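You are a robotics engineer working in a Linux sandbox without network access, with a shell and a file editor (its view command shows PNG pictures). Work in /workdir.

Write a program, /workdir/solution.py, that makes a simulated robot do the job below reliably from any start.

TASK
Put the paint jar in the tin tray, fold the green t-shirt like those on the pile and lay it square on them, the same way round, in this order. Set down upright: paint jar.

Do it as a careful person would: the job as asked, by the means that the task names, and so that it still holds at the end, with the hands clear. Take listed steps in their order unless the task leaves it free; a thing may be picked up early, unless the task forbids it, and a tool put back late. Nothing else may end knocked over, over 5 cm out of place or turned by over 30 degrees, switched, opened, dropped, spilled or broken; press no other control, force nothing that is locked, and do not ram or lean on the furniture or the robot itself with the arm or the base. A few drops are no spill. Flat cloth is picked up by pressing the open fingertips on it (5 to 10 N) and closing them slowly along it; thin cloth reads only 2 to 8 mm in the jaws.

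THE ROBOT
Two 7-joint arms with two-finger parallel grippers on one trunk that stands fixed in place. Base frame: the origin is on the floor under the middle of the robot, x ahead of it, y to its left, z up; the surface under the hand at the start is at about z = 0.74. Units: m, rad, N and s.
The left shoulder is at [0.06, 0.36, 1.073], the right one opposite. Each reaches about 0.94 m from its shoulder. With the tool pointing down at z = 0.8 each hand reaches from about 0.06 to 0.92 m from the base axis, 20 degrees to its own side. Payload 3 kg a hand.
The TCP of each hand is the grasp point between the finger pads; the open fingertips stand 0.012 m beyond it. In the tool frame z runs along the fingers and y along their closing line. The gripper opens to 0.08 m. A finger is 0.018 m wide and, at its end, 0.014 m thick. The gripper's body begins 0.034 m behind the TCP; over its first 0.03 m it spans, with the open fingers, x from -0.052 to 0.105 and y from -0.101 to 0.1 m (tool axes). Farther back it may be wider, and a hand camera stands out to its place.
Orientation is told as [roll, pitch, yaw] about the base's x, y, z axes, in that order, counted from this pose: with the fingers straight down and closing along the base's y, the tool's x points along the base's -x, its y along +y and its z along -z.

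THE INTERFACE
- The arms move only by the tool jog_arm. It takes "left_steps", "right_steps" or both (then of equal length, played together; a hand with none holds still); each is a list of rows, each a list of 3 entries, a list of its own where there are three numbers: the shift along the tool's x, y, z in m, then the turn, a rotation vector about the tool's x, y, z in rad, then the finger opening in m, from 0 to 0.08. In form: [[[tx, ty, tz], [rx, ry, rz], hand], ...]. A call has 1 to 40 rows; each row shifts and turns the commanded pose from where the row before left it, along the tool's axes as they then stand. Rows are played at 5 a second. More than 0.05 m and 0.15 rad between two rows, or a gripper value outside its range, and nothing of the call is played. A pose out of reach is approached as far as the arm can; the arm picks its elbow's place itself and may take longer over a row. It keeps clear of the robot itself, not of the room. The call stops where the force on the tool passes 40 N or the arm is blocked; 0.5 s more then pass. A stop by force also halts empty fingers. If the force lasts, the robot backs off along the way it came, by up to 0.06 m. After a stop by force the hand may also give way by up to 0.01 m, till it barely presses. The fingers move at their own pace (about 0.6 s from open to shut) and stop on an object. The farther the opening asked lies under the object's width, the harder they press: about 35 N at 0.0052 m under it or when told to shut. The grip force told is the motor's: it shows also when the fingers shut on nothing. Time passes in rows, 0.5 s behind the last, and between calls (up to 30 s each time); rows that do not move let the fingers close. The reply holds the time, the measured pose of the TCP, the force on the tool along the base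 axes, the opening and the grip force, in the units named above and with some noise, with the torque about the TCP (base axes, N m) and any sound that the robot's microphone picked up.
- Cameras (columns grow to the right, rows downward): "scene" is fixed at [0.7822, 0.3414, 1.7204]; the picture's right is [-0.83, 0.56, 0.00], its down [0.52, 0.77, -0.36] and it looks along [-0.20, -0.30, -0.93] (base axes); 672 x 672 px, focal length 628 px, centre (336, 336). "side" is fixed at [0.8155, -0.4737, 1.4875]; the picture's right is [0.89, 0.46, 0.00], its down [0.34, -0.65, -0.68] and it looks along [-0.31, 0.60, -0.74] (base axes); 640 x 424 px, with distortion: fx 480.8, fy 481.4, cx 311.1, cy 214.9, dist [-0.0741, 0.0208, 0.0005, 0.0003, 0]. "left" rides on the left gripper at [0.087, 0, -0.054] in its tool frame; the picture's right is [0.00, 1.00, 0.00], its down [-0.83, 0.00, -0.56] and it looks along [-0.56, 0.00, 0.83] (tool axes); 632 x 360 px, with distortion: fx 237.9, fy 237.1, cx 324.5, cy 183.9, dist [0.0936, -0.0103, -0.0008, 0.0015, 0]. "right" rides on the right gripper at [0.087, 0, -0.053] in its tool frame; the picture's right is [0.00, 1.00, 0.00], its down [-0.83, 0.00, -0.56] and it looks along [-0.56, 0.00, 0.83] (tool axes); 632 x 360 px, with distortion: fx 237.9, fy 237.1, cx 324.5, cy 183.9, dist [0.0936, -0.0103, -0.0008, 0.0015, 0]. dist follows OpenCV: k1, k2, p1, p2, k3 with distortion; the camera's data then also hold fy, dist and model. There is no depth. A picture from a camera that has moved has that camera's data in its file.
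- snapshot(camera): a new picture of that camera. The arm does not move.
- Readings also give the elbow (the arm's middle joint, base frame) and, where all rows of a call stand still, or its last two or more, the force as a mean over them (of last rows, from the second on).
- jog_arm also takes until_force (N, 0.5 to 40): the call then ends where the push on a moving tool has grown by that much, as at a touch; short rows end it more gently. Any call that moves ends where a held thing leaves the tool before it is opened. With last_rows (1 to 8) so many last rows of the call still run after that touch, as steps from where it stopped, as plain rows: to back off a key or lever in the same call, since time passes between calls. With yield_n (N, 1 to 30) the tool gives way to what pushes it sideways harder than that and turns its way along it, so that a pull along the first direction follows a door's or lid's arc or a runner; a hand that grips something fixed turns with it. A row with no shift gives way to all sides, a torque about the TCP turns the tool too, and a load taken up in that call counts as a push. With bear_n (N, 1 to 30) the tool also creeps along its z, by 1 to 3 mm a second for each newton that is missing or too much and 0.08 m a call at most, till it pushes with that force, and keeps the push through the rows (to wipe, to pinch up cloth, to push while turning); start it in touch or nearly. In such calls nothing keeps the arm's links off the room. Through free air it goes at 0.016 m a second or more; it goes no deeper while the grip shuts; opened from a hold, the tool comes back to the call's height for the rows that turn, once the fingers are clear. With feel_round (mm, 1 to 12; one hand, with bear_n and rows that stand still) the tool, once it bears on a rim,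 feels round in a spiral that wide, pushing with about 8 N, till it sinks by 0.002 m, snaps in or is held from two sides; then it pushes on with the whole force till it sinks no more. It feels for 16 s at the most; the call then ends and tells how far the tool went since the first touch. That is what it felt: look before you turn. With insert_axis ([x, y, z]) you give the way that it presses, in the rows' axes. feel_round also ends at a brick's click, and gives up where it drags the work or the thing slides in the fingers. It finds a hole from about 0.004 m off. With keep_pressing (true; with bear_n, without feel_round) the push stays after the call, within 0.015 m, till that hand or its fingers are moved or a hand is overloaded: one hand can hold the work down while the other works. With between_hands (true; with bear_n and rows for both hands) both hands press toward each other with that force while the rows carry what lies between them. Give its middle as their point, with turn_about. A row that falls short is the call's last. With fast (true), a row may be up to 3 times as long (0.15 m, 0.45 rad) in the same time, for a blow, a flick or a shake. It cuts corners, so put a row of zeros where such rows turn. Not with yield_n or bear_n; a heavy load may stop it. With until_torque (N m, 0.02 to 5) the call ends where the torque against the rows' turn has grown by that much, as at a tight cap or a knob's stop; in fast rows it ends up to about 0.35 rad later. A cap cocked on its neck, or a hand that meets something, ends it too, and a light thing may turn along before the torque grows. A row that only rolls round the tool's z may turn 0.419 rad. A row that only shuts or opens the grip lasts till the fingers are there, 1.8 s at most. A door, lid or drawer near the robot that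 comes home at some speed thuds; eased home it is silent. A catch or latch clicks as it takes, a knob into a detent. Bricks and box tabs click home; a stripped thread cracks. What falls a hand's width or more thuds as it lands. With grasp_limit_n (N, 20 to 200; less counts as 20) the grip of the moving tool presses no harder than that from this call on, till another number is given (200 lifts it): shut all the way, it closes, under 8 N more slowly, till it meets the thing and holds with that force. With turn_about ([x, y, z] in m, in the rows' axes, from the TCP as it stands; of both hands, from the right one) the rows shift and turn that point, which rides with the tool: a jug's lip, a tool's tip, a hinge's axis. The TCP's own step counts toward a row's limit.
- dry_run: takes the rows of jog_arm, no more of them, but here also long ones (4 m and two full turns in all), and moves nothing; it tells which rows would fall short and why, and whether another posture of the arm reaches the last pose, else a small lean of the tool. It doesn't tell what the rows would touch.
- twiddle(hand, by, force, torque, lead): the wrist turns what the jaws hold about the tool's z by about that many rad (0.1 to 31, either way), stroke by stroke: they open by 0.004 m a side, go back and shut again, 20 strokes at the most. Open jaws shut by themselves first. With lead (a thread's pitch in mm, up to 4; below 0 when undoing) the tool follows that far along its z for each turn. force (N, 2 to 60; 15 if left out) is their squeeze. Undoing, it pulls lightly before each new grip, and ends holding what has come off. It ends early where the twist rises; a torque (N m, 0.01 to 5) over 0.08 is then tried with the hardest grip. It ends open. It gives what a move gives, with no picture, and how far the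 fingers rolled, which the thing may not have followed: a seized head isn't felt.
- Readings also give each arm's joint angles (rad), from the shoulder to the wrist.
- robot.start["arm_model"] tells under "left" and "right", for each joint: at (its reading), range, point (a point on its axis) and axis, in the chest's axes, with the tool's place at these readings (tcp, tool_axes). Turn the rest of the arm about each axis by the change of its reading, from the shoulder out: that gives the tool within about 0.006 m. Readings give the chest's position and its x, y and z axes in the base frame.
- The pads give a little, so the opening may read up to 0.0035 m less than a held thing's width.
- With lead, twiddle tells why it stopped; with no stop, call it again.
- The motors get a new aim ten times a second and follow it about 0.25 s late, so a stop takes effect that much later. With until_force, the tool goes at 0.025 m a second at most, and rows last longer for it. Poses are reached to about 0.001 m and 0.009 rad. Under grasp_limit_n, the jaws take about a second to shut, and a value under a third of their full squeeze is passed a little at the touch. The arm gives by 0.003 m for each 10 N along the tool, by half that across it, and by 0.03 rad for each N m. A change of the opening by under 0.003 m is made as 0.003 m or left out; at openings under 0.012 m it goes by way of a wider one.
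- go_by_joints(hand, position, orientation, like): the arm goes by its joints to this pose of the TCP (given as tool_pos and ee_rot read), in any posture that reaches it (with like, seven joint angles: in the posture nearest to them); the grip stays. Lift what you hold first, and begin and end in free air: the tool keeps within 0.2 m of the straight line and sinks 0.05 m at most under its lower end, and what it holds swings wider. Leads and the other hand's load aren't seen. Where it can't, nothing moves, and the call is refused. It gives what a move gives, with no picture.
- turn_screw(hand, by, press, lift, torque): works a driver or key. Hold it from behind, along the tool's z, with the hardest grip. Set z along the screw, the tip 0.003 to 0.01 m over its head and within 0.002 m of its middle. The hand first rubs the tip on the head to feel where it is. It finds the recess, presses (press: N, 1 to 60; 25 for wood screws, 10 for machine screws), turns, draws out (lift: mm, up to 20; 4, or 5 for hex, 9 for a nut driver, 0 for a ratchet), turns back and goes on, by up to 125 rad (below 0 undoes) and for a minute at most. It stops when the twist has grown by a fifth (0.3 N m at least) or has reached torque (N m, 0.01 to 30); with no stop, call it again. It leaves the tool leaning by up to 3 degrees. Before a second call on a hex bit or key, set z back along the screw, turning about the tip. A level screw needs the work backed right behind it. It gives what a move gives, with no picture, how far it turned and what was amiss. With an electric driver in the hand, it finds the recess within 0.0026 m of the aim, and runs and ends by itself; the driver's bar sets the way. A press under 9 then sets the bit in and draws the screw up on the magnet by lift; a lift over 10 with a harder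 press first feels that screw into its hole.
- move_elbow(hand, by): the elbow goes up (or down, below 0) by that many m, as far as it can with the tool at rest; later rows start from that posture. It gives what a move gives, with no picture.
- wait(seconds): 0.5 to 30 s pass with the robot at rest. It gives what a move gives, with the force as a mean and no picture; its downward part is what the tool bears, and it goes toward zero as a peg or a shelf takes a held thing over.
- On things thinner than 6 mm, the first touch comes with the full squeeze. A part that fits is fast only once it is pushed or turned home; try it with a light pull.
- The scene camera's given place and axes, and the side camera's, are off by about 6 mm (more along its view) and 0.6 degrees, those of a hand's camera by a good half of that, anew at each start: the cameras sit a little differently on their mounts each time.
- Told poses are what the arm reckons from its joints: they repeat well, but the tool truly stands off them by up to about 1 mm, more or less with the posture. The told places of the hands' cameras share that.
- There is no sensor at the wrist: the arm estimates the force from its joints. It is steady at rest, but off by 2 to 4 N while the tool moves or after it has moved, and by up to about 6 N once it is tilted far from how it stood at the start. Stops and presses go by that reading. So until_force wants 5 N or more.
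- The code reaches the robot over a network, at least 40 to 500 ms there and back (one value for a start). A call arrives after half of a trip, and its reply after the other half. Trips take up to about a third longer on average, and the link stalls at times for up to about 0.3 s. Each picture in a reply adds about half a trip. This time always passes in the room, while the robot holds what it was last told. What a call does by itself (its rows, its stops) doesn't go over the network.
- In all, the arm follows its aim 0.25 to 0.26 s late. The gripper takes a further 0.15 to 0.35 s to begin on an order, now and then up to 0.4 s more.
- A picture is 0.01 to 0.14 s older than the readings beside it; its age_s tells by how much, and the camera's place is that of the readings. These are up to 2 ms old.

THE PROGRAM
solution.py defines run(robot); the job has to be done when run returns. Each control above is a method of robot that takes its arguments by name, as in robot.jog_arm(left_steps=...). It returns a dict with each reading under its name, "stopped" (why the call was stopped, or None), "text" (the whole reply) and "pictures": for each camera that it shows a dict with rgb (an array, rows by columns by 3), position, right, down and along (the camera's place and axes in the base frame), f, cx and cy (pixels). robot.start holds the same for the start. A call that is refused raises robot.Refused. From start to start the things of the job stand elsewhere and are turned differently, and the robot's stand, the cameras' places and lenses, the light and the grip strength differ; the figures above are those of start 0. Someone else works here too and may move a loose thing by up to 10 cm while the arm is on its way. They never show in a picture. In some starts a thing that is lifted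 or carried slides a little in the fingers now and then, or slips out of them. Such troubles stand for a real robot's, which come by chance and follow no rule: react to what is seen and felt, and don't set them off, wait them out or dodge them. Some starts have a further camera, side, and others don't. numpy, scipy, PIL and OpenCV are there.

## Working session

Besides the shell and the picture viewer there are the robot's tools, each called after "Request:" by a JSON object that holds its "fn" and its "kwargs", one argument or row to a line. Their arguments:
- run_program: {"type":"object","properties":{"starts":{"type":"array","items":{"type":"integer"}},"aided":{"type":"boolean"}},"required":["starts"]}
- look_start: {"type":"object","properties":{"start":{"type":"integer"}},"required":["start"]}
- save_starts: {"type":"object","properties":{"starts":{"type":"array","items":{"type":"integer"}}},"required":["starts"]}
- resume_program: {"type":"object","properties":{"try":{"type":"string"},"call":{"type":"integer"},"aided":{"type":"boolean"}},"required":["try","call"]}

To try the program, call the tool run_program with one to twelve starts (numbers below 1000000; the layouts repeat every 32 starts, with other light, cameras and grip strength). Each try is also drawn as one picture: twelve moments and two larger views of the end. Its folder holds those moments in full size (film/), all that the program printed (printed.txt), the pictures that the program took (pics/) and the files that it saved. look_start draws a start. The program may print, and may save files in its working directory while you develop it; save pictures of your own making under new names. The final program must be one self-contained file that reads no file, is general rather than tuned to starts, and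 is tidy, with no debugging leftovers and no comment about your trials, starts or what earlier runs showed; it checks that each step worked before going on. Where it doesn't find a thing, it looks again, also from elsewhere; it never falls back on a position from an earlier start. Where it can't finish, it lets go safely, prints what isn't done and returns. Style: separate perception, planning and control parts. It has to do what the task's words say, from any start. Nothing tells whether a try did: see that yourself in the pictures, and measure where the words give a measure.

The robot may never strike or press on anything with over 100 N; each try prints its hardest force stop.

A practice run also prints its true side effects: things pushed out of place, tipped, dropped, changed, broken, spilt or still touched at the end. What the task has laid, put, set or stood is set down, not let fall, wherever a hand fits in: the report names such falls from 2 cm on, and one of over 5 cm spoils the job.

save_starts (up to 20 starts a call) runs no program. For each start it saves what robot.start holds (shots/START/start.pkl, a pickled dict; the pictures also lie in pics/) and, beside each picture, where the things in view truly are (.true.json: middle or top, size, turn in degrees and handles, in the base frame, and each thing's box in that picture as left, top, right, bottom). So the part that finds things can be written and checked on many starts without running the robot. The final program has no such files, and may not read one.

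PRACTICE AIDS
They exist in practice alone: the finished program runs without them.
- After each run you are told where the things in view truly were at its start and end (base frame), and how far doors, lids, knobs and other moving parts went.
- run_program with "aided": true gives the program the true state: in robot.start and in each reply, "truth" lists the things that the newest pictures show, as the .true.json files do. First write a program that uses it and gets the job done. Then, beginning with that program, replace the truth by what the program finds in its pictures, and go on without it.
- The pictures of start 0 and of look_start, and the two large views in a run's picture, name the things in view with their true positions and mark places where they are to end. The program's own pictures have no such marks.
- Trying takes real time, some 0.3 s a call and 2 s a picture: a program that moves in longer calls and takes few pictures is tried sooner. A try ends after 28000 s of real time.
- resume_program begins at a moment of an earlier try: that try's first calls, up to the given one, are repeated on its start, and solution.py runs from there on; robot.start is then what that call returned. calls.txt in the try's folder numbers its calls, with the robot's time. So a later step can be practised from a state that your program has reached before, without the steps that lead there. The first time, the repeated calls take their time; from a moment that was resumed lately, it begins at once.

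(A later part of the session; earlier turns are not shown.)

View /workdir/tmp/a.png

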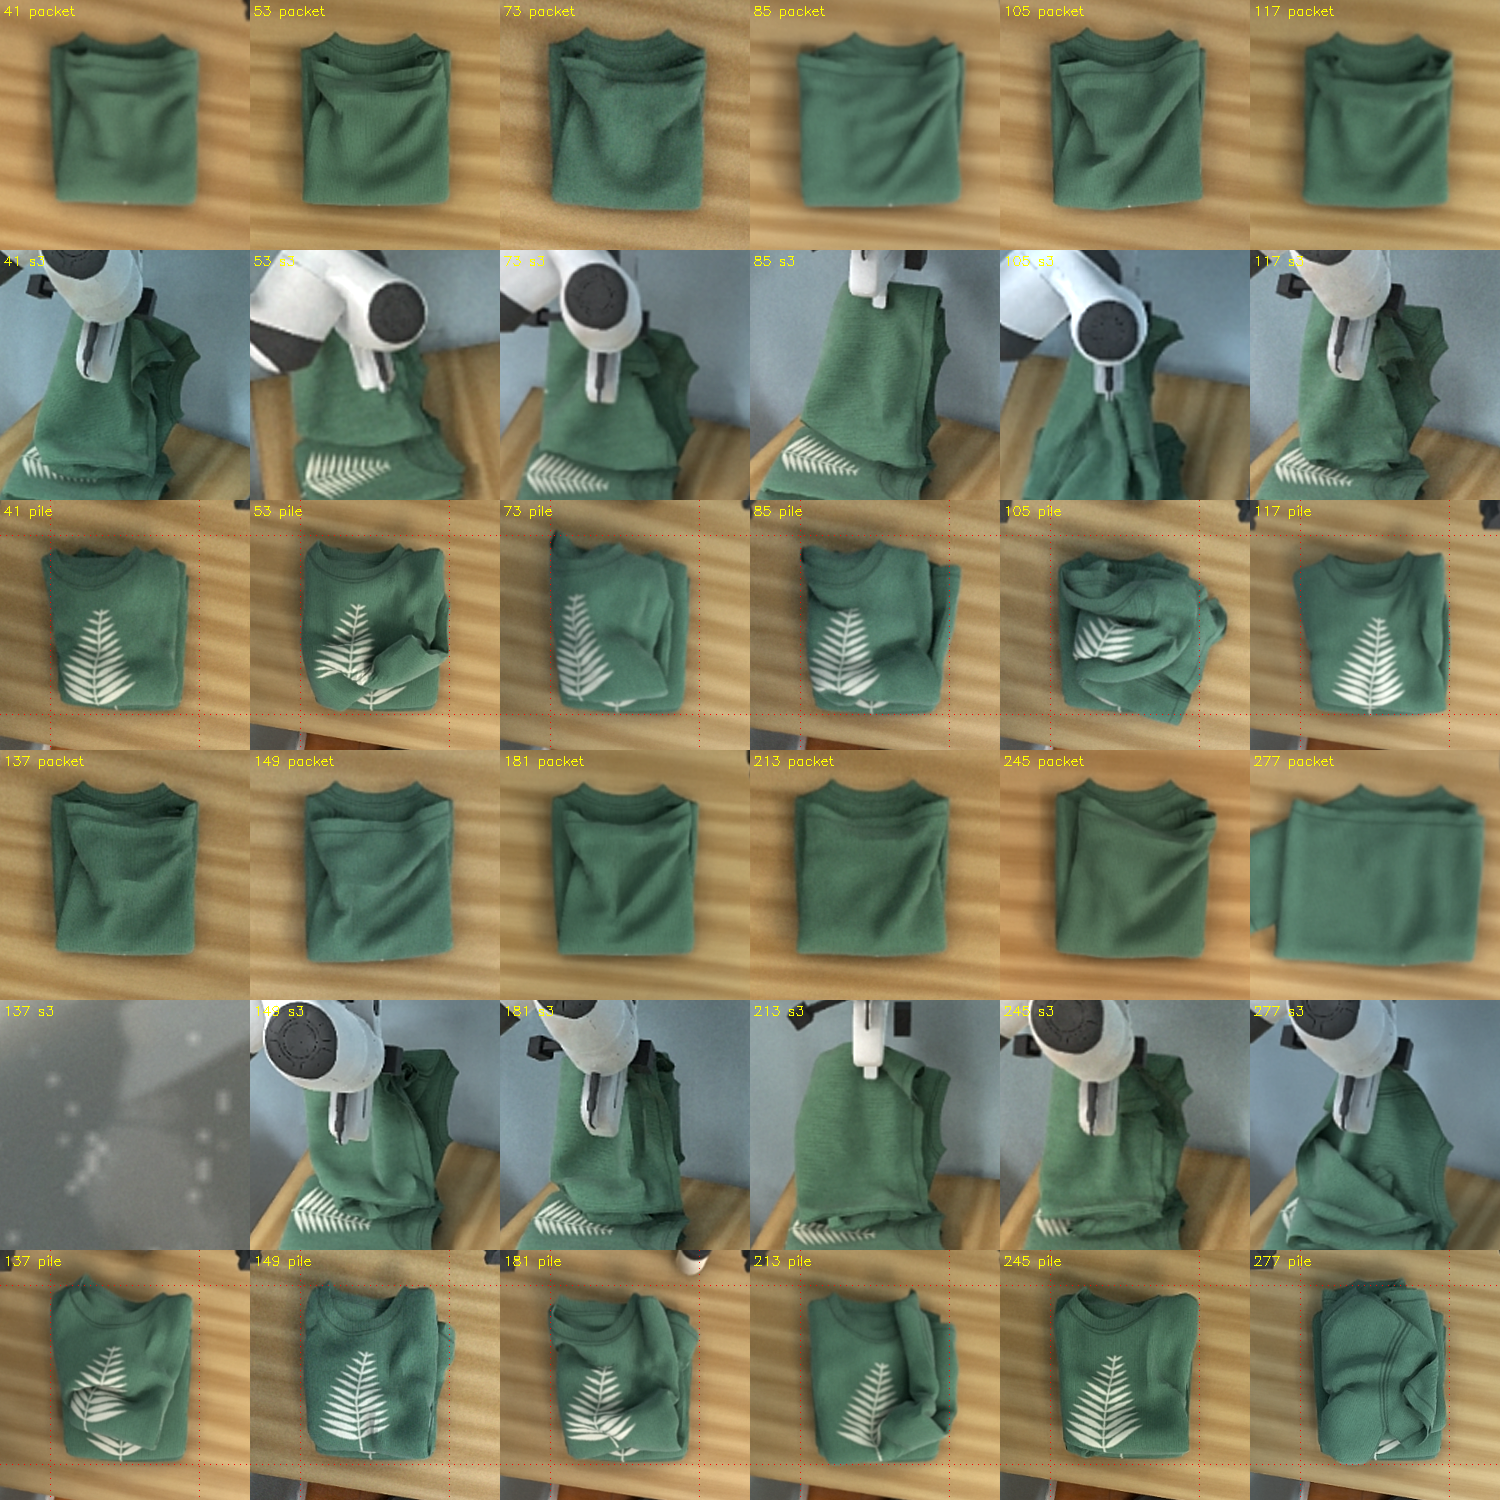

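```bash
cd /workdir && ls && ls dev runs && cat dev/base.py dev/cloth.py dev/common2.py dev/e13.py
```

```text
dev
pics
runs
shots
solution.py
start0
tmp
tools_montage.py
v.py
vc.py
vf.py
vg.py
vh.py
dev:
base.py
cloth.py
common2.py
e1.py
e10.py
e11.py
e12.py
e13.py
e2.py
e3.py
e4.py
e5.py
e6.py
e7.py
e8.py
e9.py
edges_probe.py
ids.py
layouts.py
mkids.py
truth.py

runs:
003_start0
004_start0
005_start22
005_start31
006_start13
006_start14
006_start17
006_start22
006_start25
006_start28
007_start13
007_start14
007_start17
007_start22
007_start25
007_start28
007_start31
007_start9
008_start10
008_start13
008_start14
008_start17
008_start20
008_start21
008_start22
008_start25
008_start28
008_start30
008_start31
008_start9
009_start1
009_start10
009_start14
009_start20
009_start21
009_start26
009_start30
009_start9
010_start14
010_start25
010_start9
011_start10
011_start14
011_start20
011_start21
011_start22
011_start30
011_start31
011_start9
012_start9
013_start9
015_start105
015_start117
015_start137
015_start149
015_start181
015_start213
015_start245
015_start277
015_start41
015_start53
015_start73
015_start85
016_start105
016_start117
016_start137
016_start149
016_start181
016_start213
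016_start245
016_start277
016_start41
016_start53
016_start73
016_start85
import time, pickle, json
import numpy as np, cv2
from scipy.spatial.transform import Rotation as Rot

R0 = np.diag([-1.0, 1.0, -1.0])
SIDES = ("left", "right")

def rot_from_rpy(rpy):
    return Rot.from_euler("xyz", rpy).as_matrix() @ R0

def tool_rot(yaw=0.0, pitch=0.0, roll=0.0):
    return rot_from_rpy([roll, pitch, yaw])

def project(cam, pts):
    d = np.asarray(pts, float) - cam["position"]
    z = d @ cam["along"]
    zz = np.where(z > 1e-3, z, np.nan)
    x, y = d @ cam["right"] / zz, d @ cam["down"] / zz
    if cam.get("dist") is not None:
        k1, k2, p1, p2, k3 = cam["dist"]
        r2 = x * x + y * y
        g = 1 + r2 * (k1 + r2 * (k2 + r2 * k3))
        x, y = (x * g + 2 * p1 * x * y + p2 * (r2 + 2 * x * x), y * g + p1 * (r2 + 2 * y * y) + 2 * p2 * x * y)
        x = np.where(r2 < 3.0, x, np.nan)
    return np.stack([cam["f"] * x + cam["cx"], cam.get("fy", cam["f"]) * y + cam["cy"]], -1)

def ortho(cam, z, x0=0.2, x1=1.1, y0=-0.6, y1=0.6, res=0.0015):
    xs = np.arange(x1, x0, -res); ys = np.arange(y1, y0, -res)
    X, Y = np.meshgrid(xs, ys, indexing="ij")
    uv = np.nan_to_num(project(cam, np.stack([X, Y, np.full_like(X, z)], -1)), nan=-10).astype(np.float32)
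    return cv2.remap(cam["rgb"], uv[..., 0], uv[..., 1], cv2.INTER_LINEAR)

class Ctl:
    def __init__(s, robot):
        s.r = robot; s.last = robot.start; s.n = 0
        s.grip = {h: (0.08 if s.last[h + "_width"] > 0.07 else (0.0 if s.last[h+"_finger_force"]>5 else s.last[h+"_width"])) for h in SIDES}
        s.t0 = time.time()
    def pose(s, h):
        return np.array(s.last[h + "_tool_pos"], float), rot_from_rpy(s.last[h + "_ee_rot"])
    def say(s, tag):
        l = s.last
        print(f"[{tag}] t={l['clock']:.1f} real={time.time()-s.t0:.0f} stop={l['stopped']}")
        for h in SIDES:
            print("    ", h, l[h+"_tool_pos"], l[h+"_ee_rot"], "F", l[h+"_wrist_force"], "w", l[h+"_width"], l[h+"_finger_force"])
    def play(s, paths, **kw):
        """paths: hand -> list of (p, R, grip) absolute rows."""
        n = max(len(v) for v in paths.values())
        rows = {}
        for h, path in paths.items():
            p, R = s.pose(h); out = []
            path = list(path) + [path[-1]] * (n - len(path))
            for q, Q, g in path:
                out.append([(R.T @ (q - p)).tolist(), Rot.from_matrix(R.T @ Q).as_rotvec().tolist(), float(g)])
                p, R = q, Q
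            rows[h] = out; s.grip[h] = path[-1][2]
        for i in range(0, n, 40):
            s.last = s.r.jog_arm(**{h + "_steps": v[i:i + 40] for h, v in rows.items()}, **kw)
            if s.last["stopped"]:
                print("STOP", s.last["clock"], s.last["stopped"][:90], [(s.last[h + "_tool_pos"]) for h in rows])
                break
            for h, path in paths.items():
                if i + 40 >= n and "bear_n" not in kw and np.linalg.norm(s.pose(h)[0] - path[-1][0]) > 0.005: print("SHORT", h, s.last["clock"], s.pose(h)[0], path[-1][0], s.last[h + "_joint angles"])
        return s.last
    def through(s, goals, step=0.04, turn=0.13, **kw):
        """goals: hand -> list of (p, R|None, grip|None) waypoints, equal length."""
        cur = {h: (*s.pose(h), s.grip[h]) for h in goals}
        paths = {h: [] for h in goals}
        for k in range(max(len(v) for v in goals.values())):
            nxt = {}; n = 1
            for h, v in goals.items():
                w = tuple(v[min(k, len(v) - 1)]) + (None, None)
                p, R, g = cur[h]
                q = p if w[0] is None else np.array(w[0], float); Q = R if w[1] is None else w[1]; G = g if w[2] is None else w[2]
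                rv = Rot.from_matrix(R.T @ Q).as_rotvec()
                nxt[h] = (q, Q, G, rv)
                n = max(n, int(np.ceil(np.linalg.norm(q - p) / step)), int(np.ceil(np.linalg.norm(rv) / turn)))
            for h in goals:
                p, R, g = cur[h]; q, Q, G, rv = nxt[h]
                for i in range(1, n + 1):
                    t = i / n
                    paths[h].append((p + t * (q - p), R @ Rot.from_rotvec(rv * t).as_matrix(), G))
                cur[h] = (q, Q, G)
        return s.play(paths, **kw)
    def go(s, h, *wps, **kw):
        return s.through({h: list(wps)}, **kw)
    def snap(s, cam, name=None):
        r = s.r.snapshot(camera=cam)
        pic = r["pictures"][cam]
        if name:
            cv2.imwrite(f"{name}.png", pic["rgb"][..., ::-1])
            pickle.dump((pic, r.get("truth")), open(f"{name}.pkl", "wb"))
        s.truth = r.get("truth")
        return pic

ZT = 0.752
def unit(a): return np.array([np.cos(a), np.sin(a), 0.0])
UP = np.array([0, 0, 1.0])

class Frame:
    def __init__(s, o, yaw):
        s.o = np.array([o[0], o[1], 0.0]); s.yaw = yaw; s.u = unit(yaw); s.v = unit(yaw + np.pi / 2)
    def at(s, u, v, z=0.0):
        return s.o + u * s.u + v * s.v + z * UP

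def truth_frame(truth):
    t = [t for t in truth if t["name"] == "green t-shirt"][0]
    c = np.array(t["own_corners"])
    o = (c[0] + c[1]) / 2; d = (c[2] + c[3]) / 2 - o
    return Frame(o, np.arctan2(d[1], d[0]))

def show(c, tag):
    t = [t for t in (c.truth or []) if t["name"] == "green t-shirt"]
    if t: print(tag, {k: t[0][k] for k in t[0] if k not in ("name", "box")})

def press(c, hands, n=7, rows=2):
    c.play({h: [(*c.pose(h), c.grip[h])] * rows for h in hands}, bear_n=n)

def close(c, shifts, n=7, rows=6):
    paths = {}
    for h, sh in shifts.items():
        p, R = c.pose(h); w = c.grip[h]
        paths[h] = [(p + sh * t, R, w * (1 - t)) for t in np.linspace(0, 1, rows + 1)[1:]]
        paths[h] += [paths[h][-1]]
    c.play(paths, bear_n=n)

def arc(p0, p1, h, n):
    out = []
    for a in np.linspace(0, np.pi, n + 1)[1:]:
        t = (1 - np.cos(a)) / 2
        out.append(p0 + t * (p1 - p0) + UP * h * np.sin(a))
    return out

def close(c, shifts, n=7, rows=4):
    paths = {}
    for h, sh in shifts.items():
        p, R = c.pose(h); w = c.grip[h]
        ws = list(np.linspace(w, 0.01, rows)[1:]) + [0.0, 0.0, 0.0]
        ts = [1 - x / w for x in ws[:rows - 1]]
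        ts = [0.6 * ts[0]] + [0.5 * (a + b) for a, b in zip(ts[:-1], ts[1:])] + [0.5 * (ts[-1] + 1), 0.95, 1.0]
        paths[h] = [(p + sh * t, R, x) for t, x in zip(ts, ws)]
    c.play(paths, bear_n=n)

def thing(truth, name, key="centre"):
    return [t for t in truth if t["name"] == name and key in t]

def jar_aided(c, truth):
    j = np.array(thing(truth, "paint jar")[0]["centre"])
    t = np.array(thing(truth, "tin tray", "top")[0]["top"])
    R = tool_rot(0)
    c.go("left", ([j[0], j[1], 0.85], R, 0.075), ([j[0], j[1], 0.772],), ([j[0], j[1], 0.772], R, 0.0), step=0.045)
    c.go("left", ([j[0], j[1], 0.805],), ([t[0], t[1], 0.805],), ([t[0], t[1], 0.777],), step=0.03)
    c.go("left", ([t[0], t[1], 0.777], R, 0.07))
    c.go("left", ([t[0], t[1], 0.87],), ([0.55, 0.36, 1.0],))

def shut(c, h, shift):
    p, R = c.pose(h)
    c.play({h: [(p + shift * t, R, 0.0) for t in (0.1, 0.6, 1.0, 1.0)]}, bear_n=7)

def about(axis, a):
    return Rot.from_rotvec(np.asarray(axis) * a).as_matrix()

def lean(d, a):
    """rotation that makes a downward tool point along d by a"""
    return about(np.cross(d, UP), a)

def fold(c, h, F, sgn, uc=0.35, ve=0.2525, depth=0.024, roll0=0.06, roll1=0.15, hend=0.014, vf=0.098, hk=0.33, du=0.012, bu=-0.015, n=14, gap=0.006, pitch=0.0, pitch1=0.0):
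    inward = -sgn * F.v
    R0_ = tool_rot(F.yaw)
    rot = lambda t: lean(inward, roll0 - (roll0 + roll1) * t) @ lean(F.u, pitch + (pitch1 - pitch) * t) @ R0_
    vc = ve - depth; w = depth + gap
    p = F.at(uc, sgn * (vc + w / 2), ZT + 0.005) - F.u * 0.003 * np.sin(pitch) + UP * 0.009 * np.sin(abs(pitch))
    c.go(h, (p + 0.05 * UP, rot(0), w), (p,))
    press(c, [h], rows=3)
    shut(c, h, inward * w / 2)
    w0 = c.last[h + "_width"]
    p0, _ = c.pose(h)
    r = vc - vf
    p1 = F.at(uc + du, sgn * (vf - r), ZT + hend + 0.005 * (sgn > 0))
    rows = []
    for k in range(1, n + 1):
        a = np.pi * k / n; t = (1 - np.cos(a)) / 2; b = np.sin(a)
        rows.append((p0 + t * (p1 - p0) + UP * hk * r * b + F.u * bu * b, rot(k / n), 0.0))
    c.play({h: rows})
    w1 = c.last[h + "_width"]
    letgo(c, h, inward)
    return w0, w1

def letgo(c, h, onward, w=0.03, slide=0.015):
    p1, Rb = c.pose(h)
    c.play({h: [(p1 + onward * slide * t, Rb, w) for t in (0.05, 0.1, 0.4, 1.0)] + [(p1 + onward * (slide + z / 2) + UP * z, Rb, w) for z in (0.01, 0.03, 0.06)]})

def frame_view(pic, F, z, u0, u1, v0, v1, res=0.001):
    U, V = np.meshgrid(np.arange(u0, u1, res), np.arange(v0, v1, res), indexing="ij")
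    P = F.o + U[..., None] * F.u + V[..., None] * F.v + z * UP
    uv = np.nan_to_num(project(pic, P), nan=-10).astype(np.float32)
    im = cv2.remap(pic["rgb"], uv[..., 0], uv[..., 1], cv2.INTER_LINEAR).astype(np.float32) + 4
    m = ((im[..., 1] - im[..., 0]) / (im[..., 1] + im[..., 0]) > 0.0).astype(np.uint8)
    m &= (im.sum(-1) > 40).astype(np.uint8)
    m = cv2.morphologyEx(m, cv2.MORPH_OPEN, np.ones((5, 5)))
    n, lab, st, _ = cv2.connectedComponentsWithStats(m)
    return lab == 1 + np.argmax(st[1:, 4]), U[:, 0], V[0]

def strip(pic, F, z=0.746, ua=0.03, ub=0.40, u0=-0.04):
    m, us, vs = frame_view(pic, F, z, u0, 0.5, -0.2, 0.2)
    rows = [i for i in range(len(us)) if ua < us[i] < ub and m[i].any()]
    lo = np.array([vs[m[i]].min() for i in rows]); hi = np.array([vs[m[i]].max() for i in rows]); u = us[rows]
    a, b = np.polyfit(u, (lo + hi) / 2, 1)
    cols = [j for j in range(len(vs)) if abs(vs[j] - b) < 0.03]
    h = np.median([us[m[:, j]].min() for j in cols])
    G = Frame(F.at(h, b + a * h), F.yaw + np.arctan(a))
    top = us[m.any(1)].max() - h
    return G, (hi - lo)[:30].mean(), (hi - lo)[-30:].mean(), top

def top(c, F, tag, u=0.18, z=1.14, h="right"):
    c.go(h, (F.at(u, 0, z), tool_rot(F.yaw, 0.35), 0.08))
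    pic = c.snap(h, tag)
    return pic

def half2(c, F, d=1, hk=0.6, uend=0.40, hend=0.028, depth=0.026, roll0=0.03, roll1=0.25, n=18, a=0.25, vg=0.072, xmax=0.66, u0=0.0, dv=0.0):
    w = depth + 0.008; U = d * F.u
    S = {"left": 1, "right": -1}
    rot = lambda h, t: lean(U, roll0 - (roll0 + roll1) * t) @ lean(-S[h] * F.v, a) @ tool_rot(F.yaw - S[h] * np.pi / 2)
    p = {h: F.at(u0 + d * (depth - w / 2), s * vg, ZT + 0.012) for h, s in S.items()}
    c.through({h: [(p[h] + 0.12 * UP + s * 0.08 * F.v + 0.1 * U, rot(h, 0), w), (p[h] + 0.03 * UP,), (p[h],)] for h, s in S.items()})
    press(c, list(S), rows=5)
    c.play({h: [(c.pose(h)[0] + U * w / 2 * t, c.pose(h)[1], 0.0) for t in (0.1, 0.6, 1.0, 1.0)] for h in S}, bear_n=7)
    w0 = [c.last[h + "_width"] for h in S]
    D = max(0.0, F.at(uend, 0)[0] - xmax) if d > 0 else 0.0
    G = Frame(F.at(-D, 0), F.yaw)
    p0 = {h: c.pose(h)[0] - D * F.u + 0.012 * UP for h, s in S.items()}
    c.through({h: [(c.pose(h)[0] + 0.012 * UP,), (p0[h],)] for h, s in S.items()}, step=0.015)
    span = abs(uend - u0) - depth; rows = {h: [] for h in S}
    for k in range(1, n + 1):
        an = np.pi * k / n; t = (1 - np.cos(an)) / 2
        for h, s in S.items():
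            p1 = p0[h] + U * span + dv * F.v; p1[2] = ZT + hend
            rows[h].append((p0[h] + t * (p1 - p0[h]) + UP * hk * span / 2 * np.sin(an), rot(h, k / n), 0.0))
    c.play(rows)
    rows = {}
    for h, s in S.items():
        p1, Rb = c.pose(h)
        rows[h] = [(p1 + U * 0.015 * t, Rb, 0.034) for t in (0.05, 0.1, 0.4, 1.0)] + [(p1 + U * (0.015 + z / 3) + UP * z, Rb, 0.034) for z in (0.01, 0.03, 0.06)]
    c.play(rows)
    c.through({"left": [([0.55, 0.1, 0.95],), ([0.55, 0.25, 1.0], tool_rot(0))], "right": [(G.at(0.3, -0.15, 0.95),), (G.at(0.27, -0.1, 1.05), tool_rot(G.yaw))]})
    return G, w0

def hangcarry(c, G, P, L, d=1, depth=0.035, a0=0.15, a1=1.0, a2=0.15, over=0.02, hk=1.0, zend=0.812, early=0.0, fix=0.025):
    """G: origin at the fold edge's middle, u into the packet; d: +1 if u points away from the robot"""
    h = "left"; w = depth + 0.008
    yaw = G.yaw if d > 0 else G.yaw - np.pi
    R = tool_rot(yaw - np.pi / 2); Rn = tool_rot(P.yaw + np.pi / 2)
    p = G.at(depth - w / 2, 0, ZT + 0.022)
    c.go(h, (p + 0.08 * UP, lean(G.u, a0) @ R, w), (p,))
    press(c, [h], rows=6)
    shut(c, h, G.u * w / 2)
    w0 = c.last["left_width"]
    p0, _ = c.pose(h)
    c.go(h, (p0 + UP * 0.04,), (p0 + UP * 0.12 + G.u * 0.01,), (p0 + UP * 0.25 + [-0.02, 0.03, 0], lean([1, 0, 0], early) @ R), step=0.03)
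    r = L - depth + 0.012
    stop = P.at(-0.1145 + depth + fix - 0.005, 0, zend)
    tip = stop * [1, 1, 0] + P.u * (r + over - 0.04 * np.sin(a1))
    q = tip + UP * (0.782 + r + 0.06)
    c.go(h, ((c.pose(h)[0] + q) / 2, lean(P.u, a1 / 3) @ tool_rot((yaw + P.yaw) / 2)), (q, lean(P.u, a1) @ Rn))
    c.snap("side", "s3")
    rows = []; n = 16
    for k in range(n + 1):
        a = np.pi / 2 * k / n
        rows.append((tip + (stop - tip) * [1, 1, 0] * np.sin(a) + UP * (stop[2] + hk * (0.782 + r - stop[2]) * np.cos(a)), lean(P.u, a1 + (a2 - a1) * np.sin(a)) @ Rn, 0.0))
    c.go(h, rows[0]); c.play({h: rows[1:]})
    letgo(c, h, -P.u, w=0.04, slide=0.02)
    return w0

def spread(c, P, u, w0=0.03, force=5):
    h = "left"; R = tool_rot(P.yaw)
    c.go(h, (P.at(u, 0, 0.87), R, w0), (P.at(u, 0, 0.812),))
    press(c, [h], n=force, rows=5)
    p, _ = c.pose(h)
    c.play({h: [(p, R, 0.08)] * 1})
    c.go(h, (p + UP * 0.06,))
    return p[2]

def page(c, G, P, length, edge_v, depth=0.045, gap=0.008, a0=0.0, a1=0.9, a2=0.5, du=0.0, W=0.19, zend=0.815, over=0.015, wrel=0.04, n=16, hk=1.0, force=7, scoop=0.0, keep=1.0):
    h = "left"; w = depth + gap
    inward = -G.v; edge = G.at(length / 2 + du, edge_v); R = tool_rot(G.yaw)
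    trail = P.v; end = P.at(du, -W / 2); Rn = tool_rot(P.yaw)
    p = edge + inward * (depth - w / 2) + UP * (ZT + 0.018)
    c.go(h, (p + 0.08 * UP, lean(inward, a0) @ R, w), (p,))
    press(c, [h], n=force, rows=7)
    p, Q = c.pose(h); zp = p[2]
    if scoop:
        A = p + Q[:, 2] * 0.012 - Q[:, 1] * w / 2
        for g, a in ((w - 0.012, a0 + (scoop - a0) * 0.25), (w - 0.024, a0 + (scoop - a0) * 0.6), (0.0, scoop)):
            Q2 = lean(inward, a) @ R; q = A - Q2[:, 2] * 0.012 + Q2[:, 1] * max(g, 0.008) / 2
            p, Q = c.pose(h); rv = Rot.from_matrix(Q.T @ Q2).as_rotvec()
            c.play({h: [(p + (q - p) * t, Q @ Rot.from_rotvec(rv * t).as_matrix(), g) for t in ((0.3, 1.0) if g else (0.1, 0.6, 1.0, 1.0))]}, bear_n=force)
    else:
        c.play({h: [(p + inward * keep * (w / 2 - 0.004) * t, Q, 0.0) for t in (0.1, 0.6, 1.0, 1.0)]}, bear_n=force)
    w0 = c.last[h + "_width"]
    p0, _ = c.pose(h)
    r = W - depth + 0.02
    c.go(h, (p0 + UP * 0.04,), (p0 + UP * 0.1, R), step=0.025)
    c.snap("side", "s1")
    stop = end + trail * (depth - 0.012 * np.sin(a2) - 0.008) + UP * zend
    tip = stop * [1, 1, 0] + trail * (r + over - 0.03 * np.sin(a1) - 0.008)
    q = tip + UP * (0.782 + r + 0.04)
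    c.go(h, (p0 + UP * (r + 0.04) + [-0.02, 0.03, 0], R), (q - trail * 0.12, lean(trail, a1) @ Rn), (q,), step=0.03)
    c.snap("side", "s3")
    rows = []
    for k in range(n + 1):
        a = np.pi / 2 * k / n
        rows.append((tip + (stop - tip) * [1, 1, 0] * np.sin(a) + UP * (stop[2] + hk * (0.782 + r - zend) * np.cos(a)), lean(trail, a1 + (a2 - a1) * k / n) @ Rn, 0.0))
    c.go(h, rows[0]); c.play({h: rows[1:]})
    w1 = c.last[h + "_width"]
    p1, Rb = c.pose(h); back = -Rb[:, 2] * 0.5 - trail * 0.6
    c.play({h: [(p1 + back * t, Rb, wrel) for t in (0.0, 0.002, 0.008, 0.02, 0.04, 0.06, 0.09)]})
    return round(float(zp), 4), w0, w1

def jar_aided(c, truth):
    j = np.array(thing(truth, "paint jar")[0]["centre"])
    t = np.array(thing(truth, "tin tray", "top")[0]["top"])
    R = tool_rot(0)
    c.go("left", ([j[0] - 0.04, j[1], 0.9], R, 0.075), step=0.045); c.snap("left")
    j = np.array((thing(c.truth, "paint jar") or [dict(centre=j)])[0]["centre"])
    c.go("left", ([j[0], j[1], 0.83],), ([j[0], j[1], 0.772],), ([j[0], j[1], 0.772], R, 0.0), step=0.045)
    c.go("left", ([j[0], j[1], 0.805],), ([t[0], t[1], 0.805],), ([t[0], t[1], 0.777],), step=0.03)
    c.go("left", ([t[0], t[1], 0.777], R, 0.07))
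    c.go("left", ([t[0], t[1], 0.87],), ([0.55, 0.33, 1.0],))

VAR = {53: (-0.008, {}), 85: (-0.008, dict(a1=0.0, a2=0.3)), 117: (-0.008, dict(a0=0.15)), 149: (-0.008, dict(force=15, a0=0.08)), 181: (-0.008, dict(depth=0.06, a0=0.08)), 213: (-0.008, dict(depth=0.06, a1=0.0, a2=0.3, a0=0.08)),
       245: (-0.02, dict(a0=0.08)), 277: (-0.008, dict(a0=0.12, scoop=0.35)),
       41: (-0.008, dict(a2=0.8, zend=0.82, a0=0.08)), 73: (-0.008, dict(gap=-0.014, depth=0.06, keep=0.5)), 105: (-0.008, dict(depth=0.033, a0=0.15)), 137: (-0.008, dict(du=0.02, a0=0.12, gap=0.02))}
def run(robot):
    c = Ctl(robot); truth = robot.start["truth"]
    F = truth_frame(truth); dv, v = VAR[start_id(robot)]
    t = max(thing(truth, "folded green t-shirt"), key=lambda t: t["centre"][2])
    P = Frame(t["centre"], np.radians(t["yaw"] + 90))
    jar_aided(c, truth)
    ws = [fold(c, "right", F, sgn, du=0.02, vf=0.099) for sgn in (-1, 1)]
    G, wh0, wt0, ln = strip(top(c, F, "strip"), F)
    G, wsh = half2(c, G, uend=0.385, dv=dv, vg=min(0.072, wh0 / 2 - 0.02), a=0.3)
    pic = top(c, G, "packet", u=0.27, z=1.08)
    H, wh, wt, ln = strip(pic, G, z=0.75, ua=0.26, ub=0.40, u0=0.1)
    m, us, vs = frame_view(pic, H, 0.748, ln / 2 - 0.01, ln / 2 + 0.01, -0.2, 0.2)
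    pickle.dump((G.o, G.yaw, P.o, P.yaw), open("frame.pkl", "wb"))
    print(dv, v, "strip %.3f %.3f packet w %.3f %.3f len %.3f" % (wh0, wt0, wh, wt, ln))
    c.go("right", ([0.45, -0.55, 1.1], tool_rot(-0.3)))
    print(page(c, H, P, ln, vs[m.any(0)].max(), **v))
    top(c, P, "pile", u=0.0, z=1.05, h="left"); c.snap("side", "s6")
```

```bash
cd /workdir && cat vh.py vg.py vc.py v.py dev/truth.py dev/layouts.py; cat dev/ids.py | head -30
```

```text
import sys, cv2, pickle, numpy as np, glob
sys.path.insert(0,'dev')
from base import project
# vh.py run names [starts] : one column a start, one row a picture name; six columns a block
names=sys.argv[2].split(','); dirs=sorted(glob.glob('runs/%s_*'%(sys.argv[1] if sys.argv[1]!='last' else sorted(glob.glob('runs/*'))[-1][5:8])),key=lambda d:int(d.split('start')[-1]))
if len(sys.argv)>3: dirs=[d for d in dirs if d.split('start')[-1] in sys.argv[3].split(',')]
N=250; cols=[]
for d in dirs:
  col=[]
  for name in names:
    try:
        p,_=pickle.load(open(f'{d}/{name}.pkl','rb')); fr=pickle.load(open(d+'/frame.pkl','rb'))
    except Exception as e: col.append(np.zeros((N,N,3),np.uint8)); continue
    pile=name.startswith('pile')
    if name[0]=='s' and name[1].isdigit():
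        o,yaw=fr[2:4]; q=np.array([o[0],o[1],0.79]); r=0.17
        if name=='s3': q=q+[0.0,0.07,0.11]; r=0.17
        if name=='s1': o,yaw=fr[:2]; q=np.array([o[0]+0.33*np.cos(yaw),o[1]+0.33*np.sin(yaw)+0.03,0.79]); r=0.17
        c=project(p,q); s=N/2/(r*p['f']/((q-p['position'])@p['along']))
        im=cv2.warpAffine(p['rgb'][...,::-1],np.array([[s,0,N/2-s*c[0]],[0,s,N/2-s*c[1]]]),(N,N),flags=cv2.INTER_CUBIC)
    else:
        uc,r,z=(0,0.16,0.797) if pile else (0.22,0.26,0.748) if name.startswith('strip') else (0.32,0.16,0.752)
        U,V=np.meshgrid(np.linspace(uc+r,uc-r,N),np.linspace(r,-r,N),indexing='ij')
        o,yaw=fr[2:4] if pile else fr[:2]
        P=np.stack([o[0]+U*np.cos(yaw)-V*np.sin(yaw),o[1]+U*np.sin(yaw)+V*np.cos(yaw),0*U+z],-1)
        uv=np.nan_to_num(project(p,P),nan=-9).astype(np.float32)
        im=np.ascontiguousarray(cv2.remap(p['rgb'],uv[...,0],uv[...,1],cv2.INTER_CUBIC)[...,::-1])
    im=np.clip(im*(130/max(30,np.median(im[...,1])))**0.8,0,255).astype(np.uint8)
    if pile:
        for v in (-0.095,0.095): im[::6,int((r-v)/(2*r)*N)]=(0,0,255)
        for u in (-0.1145,0.1145): im[int((r-u)/(2*r)*N),::6]=(0,0,255)
    cv2.putText(im,d.split('start')[-1]+' '+name,(3,15),0,0.45,(0,255,255),1); col.append(im)
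  cols.append(np.vstack(col))
k=6 if len(cols)>6 else len(cols)
while len(cols)%k: cols.append(0*cols[0])
cv2.imwrite('tmp/a.png',np.vstack([np.hstack(cols[i:i+k]) for i in range(0,len(cols),k)]))
import sys, cv2, pickle, numpy as np, glob
sys.path.insert(0,'dev')
from base import project
from tools_montage import mont
# vg.py run names : rectified views; names strip/packet in the shirt frame, pile* in the pile frame
res=0.0016; names=sys.argv[2].split(','); dirs=sorted(glob.glob(f'runs/{sys.argv[1]}_*'))
if len(sys.argv)>3: dirs=[d for d in dirs if d.split('start')[-1] in sys.argv[3].split(',')]
rows=[]
for name in names:
  ims=[]
  for d in dirs:
    pile=name.startswith('pile')
    u1,u0,z=(0.18,-0.17,0.795) if pile else (0.49,-0.04,0.748) if name.startswith('strip') else (0.49,0.14,0.752)
    U,V=np.meshgrid(np.arange(u1,u0,-res),np.arange(0.16,-0.16,-res),indexing='ij')
    try:
        p,_=pickle.load(open(f'{d}/{name}.pkl','rb')); fr=pickle.load(open(d+'/frame.pkl','rb'))
    except Exception as e: ims.append(np.zeros(U.shape+(3,),np.uint8)); continue
    o,yaw=fr[2:4] if pile else fr[:2]
    P=np.stack([o[0]+U*np.cos(yaw)-V*np.sin(yaw),o[1]+U*np.sin(yaw)+V*np.cos(yaw),0*U+z],-1)
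    uv=np.nan_to_num(project(p,P),nan=-9).astype(np.float32)
    im=np.ascontiguousarray(cv2.remap(p['rgb'],uv[...,0],uv[...,1],cv2.INTER_CUBIC)[...,::-1])
    im=np.clip(im*(130/np.median(im[...,1]))**0.8,0,255).astype(np.uint8)
    for v in (-0.095,0.095): im[::6,int((0.16-v)/res)]=(0,0,255)
    if pile:
        for u in (-0.1145,0.1145): im[int((u1-u)/res),::6]=(0,0,255)
    cv2.putText(im,d.split('start')[-1],(3,15),0,0.5,(0,255,255),2); ims.append(im)
  rows.append(np.hstack(ims))
cv2.imwrite('tmp/a.png',np.vstack(rows))
import sys, cv2, pickle, numpy as np
sys.path.insert(0,'dev')
from base import project
from tools_montage import mont
# vc.py dir cols x,y,z,radius names... : crops round a point
d=sys.argv[1]; cols=int(sys.argv[2]); ims=[]
for n in sys.argv[3:]:
    if ',' in n: x,y,z,r=map(float,n.split(',')); continue
    p,_=pickle.load(open(f'{d}/{n}.pkl','rb'))
    c=project(p,np.array([x,y,z])); k=r*p['f']/((np.array([x,y,z])-p['position'])@p['along'])
    s=200/k; M=np.array([[s,0,200-s*c[0]],[0,s,200-s*c[1]]])
    im=cv2.warpAffine(p['rgb'][...,::-1],M,(400,400),flags=cv2.INTER_CUBIC)
    im=np.clip(im*(125/max(40,np.median(im[...,1])))**0.8,0,255).astype(np.uint8)
    cv2.putText(im,n,(3,15),0,0.5,(0,255,255),2); ims.append(im)
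cv2.imwrite('tmp/a.png',mont(ims,cols))
import sys, cv2, pickle, numpy as np
sys.path.insert(0,'dev')
from base import ortho
from tools_montage import mont
# usage: v.py rundir cols name[:o] ...
d=sys.argv[1].rstrip('/')+'/'; cols=int(sys.argv[2]); ims=[]
W,H=632,424
for n in sys.argv[3:]:
    parts=n.split(':')
    if len(parts)>1:
        p,_=pickle.load(open(d+parts[0]+'.pkl','rb'))
        a=[float(x) for x in parts[1].split(',')] if parts[1] not in('o','') else [0.65,-0.15,0.75,0.0013]
        cx,cy,z,res=a
        im=np.ascontiguousarray(ortho(p,z,cx-H/2*res,cx+H/2*res,cy-W/2*res,cy+W/2*res,res)[:H,:W,::-1])
    else:
        im=cv2.imread(d+n+'.png')
    s=min(W/im.shape[1],H/im.shape[0]); im=cv2.resize(im,None,fx=s,fy=s,interpolation=cv2.INTER_AREA)
    o=np.zeros((H,W,3),np.uint8); o[:im.shape[0],:im.shape[1]]=im[:H,:W]
    cv2.putText(o,parts[0],(5,20),0,0.6,(0,255,255),2); ims.append(o)
cv2.imwrite('tmp/a.png',mont(ims,cols))
import json, numpy as np
def things(n):
    T=[]
    for c in ('scene','side','left','right'):
        try: T+=json.load(open(f'/workdir/shots/{n}/pics/000_{c}.true.json'))['things']
        except FileNotFoundError: pass
    return T
def shirt(n):
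    sh=[t for t in things(n) if t['name']=='green t-shirt'][0]; c=np.array(sh['own_corners']); o=(c[0]+c[1])/2; d=(c[2]+c[3])/2-o
    return o[:2], np.arctan2(d[1],d[0])
def pile(n):
    p=max([t for t in things(n) if t['name']=='folded green t-shirt'],key=lambda t:t['centre'][2])
    return np.array(p['centre'][:2]), np.radians(p['yaw']+90)
def jar(n): return np.array([t for t in things(n) if t['name']=='paint jar'][0]['centre'][:2])
def tray(n):
    t=[t for t in things(n) if t['name']=='tin tray' and 'top' in t][0]
    return np.array(t['top'][:2]), np.radians(t['yaw'])

LAY = {0: [0.687, -0.167], 1: [0.628, -0.182], 2: [0.644, -0.183], 3: [0.645, -0.192], 4: [0.614, -0.089], 5: [0.717, -0.141], 6: [0.639, -0.169], 7: [0.693, -0.156], 8: [0.632, -0.173], 9: [0.558, -0.112], 10: [0.597, -0.113], 11: [0.701, -0.177], 12: [0.641, -0.193], 13: [0.494, -0.108], 14: [0.554, -0.136], 15: [0.646, -0.152], 16: [0.64, -0.186], 17: [0.51, -0.17], 18: [0.646, -0.152], 19: [0.633, -0.155], 20: [0.605, -0.183], 21: [0.608, -0.168], 22: [0.55, -0.16], 23: [0.675, -0.161], 24: [0.657, -0.148], 25: [0.511, -0.137], 26: [0.622, -0.169], 27: [0.669, -0.074], 28: [0.529, -0.177], 29: [0.668, -0.168], 30: [0.599, -0.161], 31: [0.55, -0.159]}
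def layout(truth):
    t = [t for t in truth if t["name"] == "green t-shirt"][0]["centre"]
    return min(LAY, key=lambda k: abs(LAY[k][0] - t[0]) + abs(LAY[k][1] - t[1]))

IDS = {3: [0.8822, 0.1288, 1.7033, 0.6329, 0.2813, 1.0465], 181: [0.6938, 0.0109, 1.7416, 0.4582, 0.267, 1.0206], 245: [0.7286, 0.113, 1.7401, 0.577, 0.3016, 1.0774], 23: [0.9027, 0.1491, 1.7425, 0.5676, 0.2758, 0.9829], 277: [0.6734, 0.3822, 1.712, 0.5725, 0.2914, 1.0574], 8: [0.7888, 0.1936, 1.7125, 0.4617, 0.245, 0.9825], 5: [0.8288, 0.3556, 1.7023, 0.4751, 0.2967, 1.0335], 17: [0.5758, 0.2095, 1.7319, 0.5232, 0.3394, 1.0256], 26: [0.7059, 0.294, 1.7287, 0.5644, 0.2519, 1.0716], 137: [0.6446, 0.177, 1.7654, 0.5468, 0.3756, 1.003], 27: [0.8569, -0.0088, 1.7049, 0.5955, 0.3302, 1.0121], 213: [0.4862, 0.1347, 1.7434, 0.5427, 0.2648, 0.9965], 21: [0.5969, 0.4073, 1.6834, 0.4646, 0.2674, 1.0537], 9: [0.5867, 0.3141, 1.7541, 0.5067, 0.3066, 0.973], 2: [0.4854, 0.3743, 1.6992, 0.4454, 0.2542, 1.0011], 11: [0.9416, 0.2796, 2.0409, 0.5757, 0.3708, 1.0002], 25: [0.723, -0.0798, 1.71, 0.556, 0.3295, 1.0527], 13: [0.6887, 0.3334, 2.1003, 0.5767, 0.3331, 1.0433], 6: [0.4402, 0.2335, 1.7378, 0.4666, 0.2746, 0.9894], 14: [0.8041, 0.2146, 1.7003, 0.5707, 0.2836, 1.0526], 85: [0.8181, 0.1044, 2.0858, 0.4882, 0.2717, 1.0297], 19: [0.4697, 0.2702, 1.743, 0.4845, 0.3249, 0.999], 29: [0.7975, 0.1707, 1.7358, 0.5344, 0.274, 0.985], 30: [0.8706, 0.2565, 1.7366, 0.4957, 0.283, 0.982], 53: [0.7164, 0.0801, 1.7435, 0.5533, 0.3399, 0.9996], 24: [0.7082, 0.2359, 1.7687, 0.5803, 0.3051, 1.0575], 149: [0.7961, 0.1983, 1.7197, 0.5987, 0.3312, 1.0413], 105: [0.6877, 0.0225, 1.7483, 0.5702, 0.304, 0.9967], 117: [0.7672, 0.3113, 1.7114, 0.5447, 0.323, 0.9803], 41: [0.717, 0.1752, 1.7437, 0.4883, 0.2934, 1.0393], 7: [0.8281, 0.0662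, 1.7133, 0.4958, 0.2556, 1.0045], 0: [0.7822, 0.3414, 1.7204, 0.5865, 0.3142, 1.0306], 31: [0.6646, 0.405, 1.7261, 0.4772, 0.2991, 1.059], 22: [0.5855, 0.3377, 1.7562, 0.5564, 0.2563, 1.0062], 20: [0.764, 0.2255, 1.7386, 0.5043, 0.2552, 1.0294], 10: [0.7081, 0.2977, 1.7665, 0.529, 0.278, 1.051], 18: [0.872, 0.046, 1.6632, 0.5008, 0.2614, 1.0492], 15: [0.6011, -0.0257, 1.7539, 0.6194, 0.2768, 1.0177], 12: [0.8961, -0.0865, 1.7077, 0.4649, 0.288, 1.0692], 16: [0.6633, 0.1409, 1.7431, 0.4694, 0.2406, 0.9789], 4: [0.5299, 0.0041, 1.7525, 0.4393, 0.2911, 1.0277], 73: [0.7724, 0.168, 1.7363, 0.4701, 0.3053, 1.0763], 1: [0.8583, -0.0489, 1.691, 0.5503, 0.3361, 1.0505], 28: [0.7181, 0.3136, 1.7368, 0.5605, 0.2986, 1.0269]}
def start_id(robot):
    k = np.array(list(robot.start["pictures"]["scene"]["position"]) + list(robot.start["left_tool_pos"]))
    return min(IDS, key=lambda n: np.abs(k - IDS[n]).sum())
```

```bash
cd /workdir && python3 vh.py 016 packet,s3,pile && python3 -c "
import cv2; print(cv2.imread('tmp/a.png').shape)"
```

```text
(1500, 1500, 3)
```

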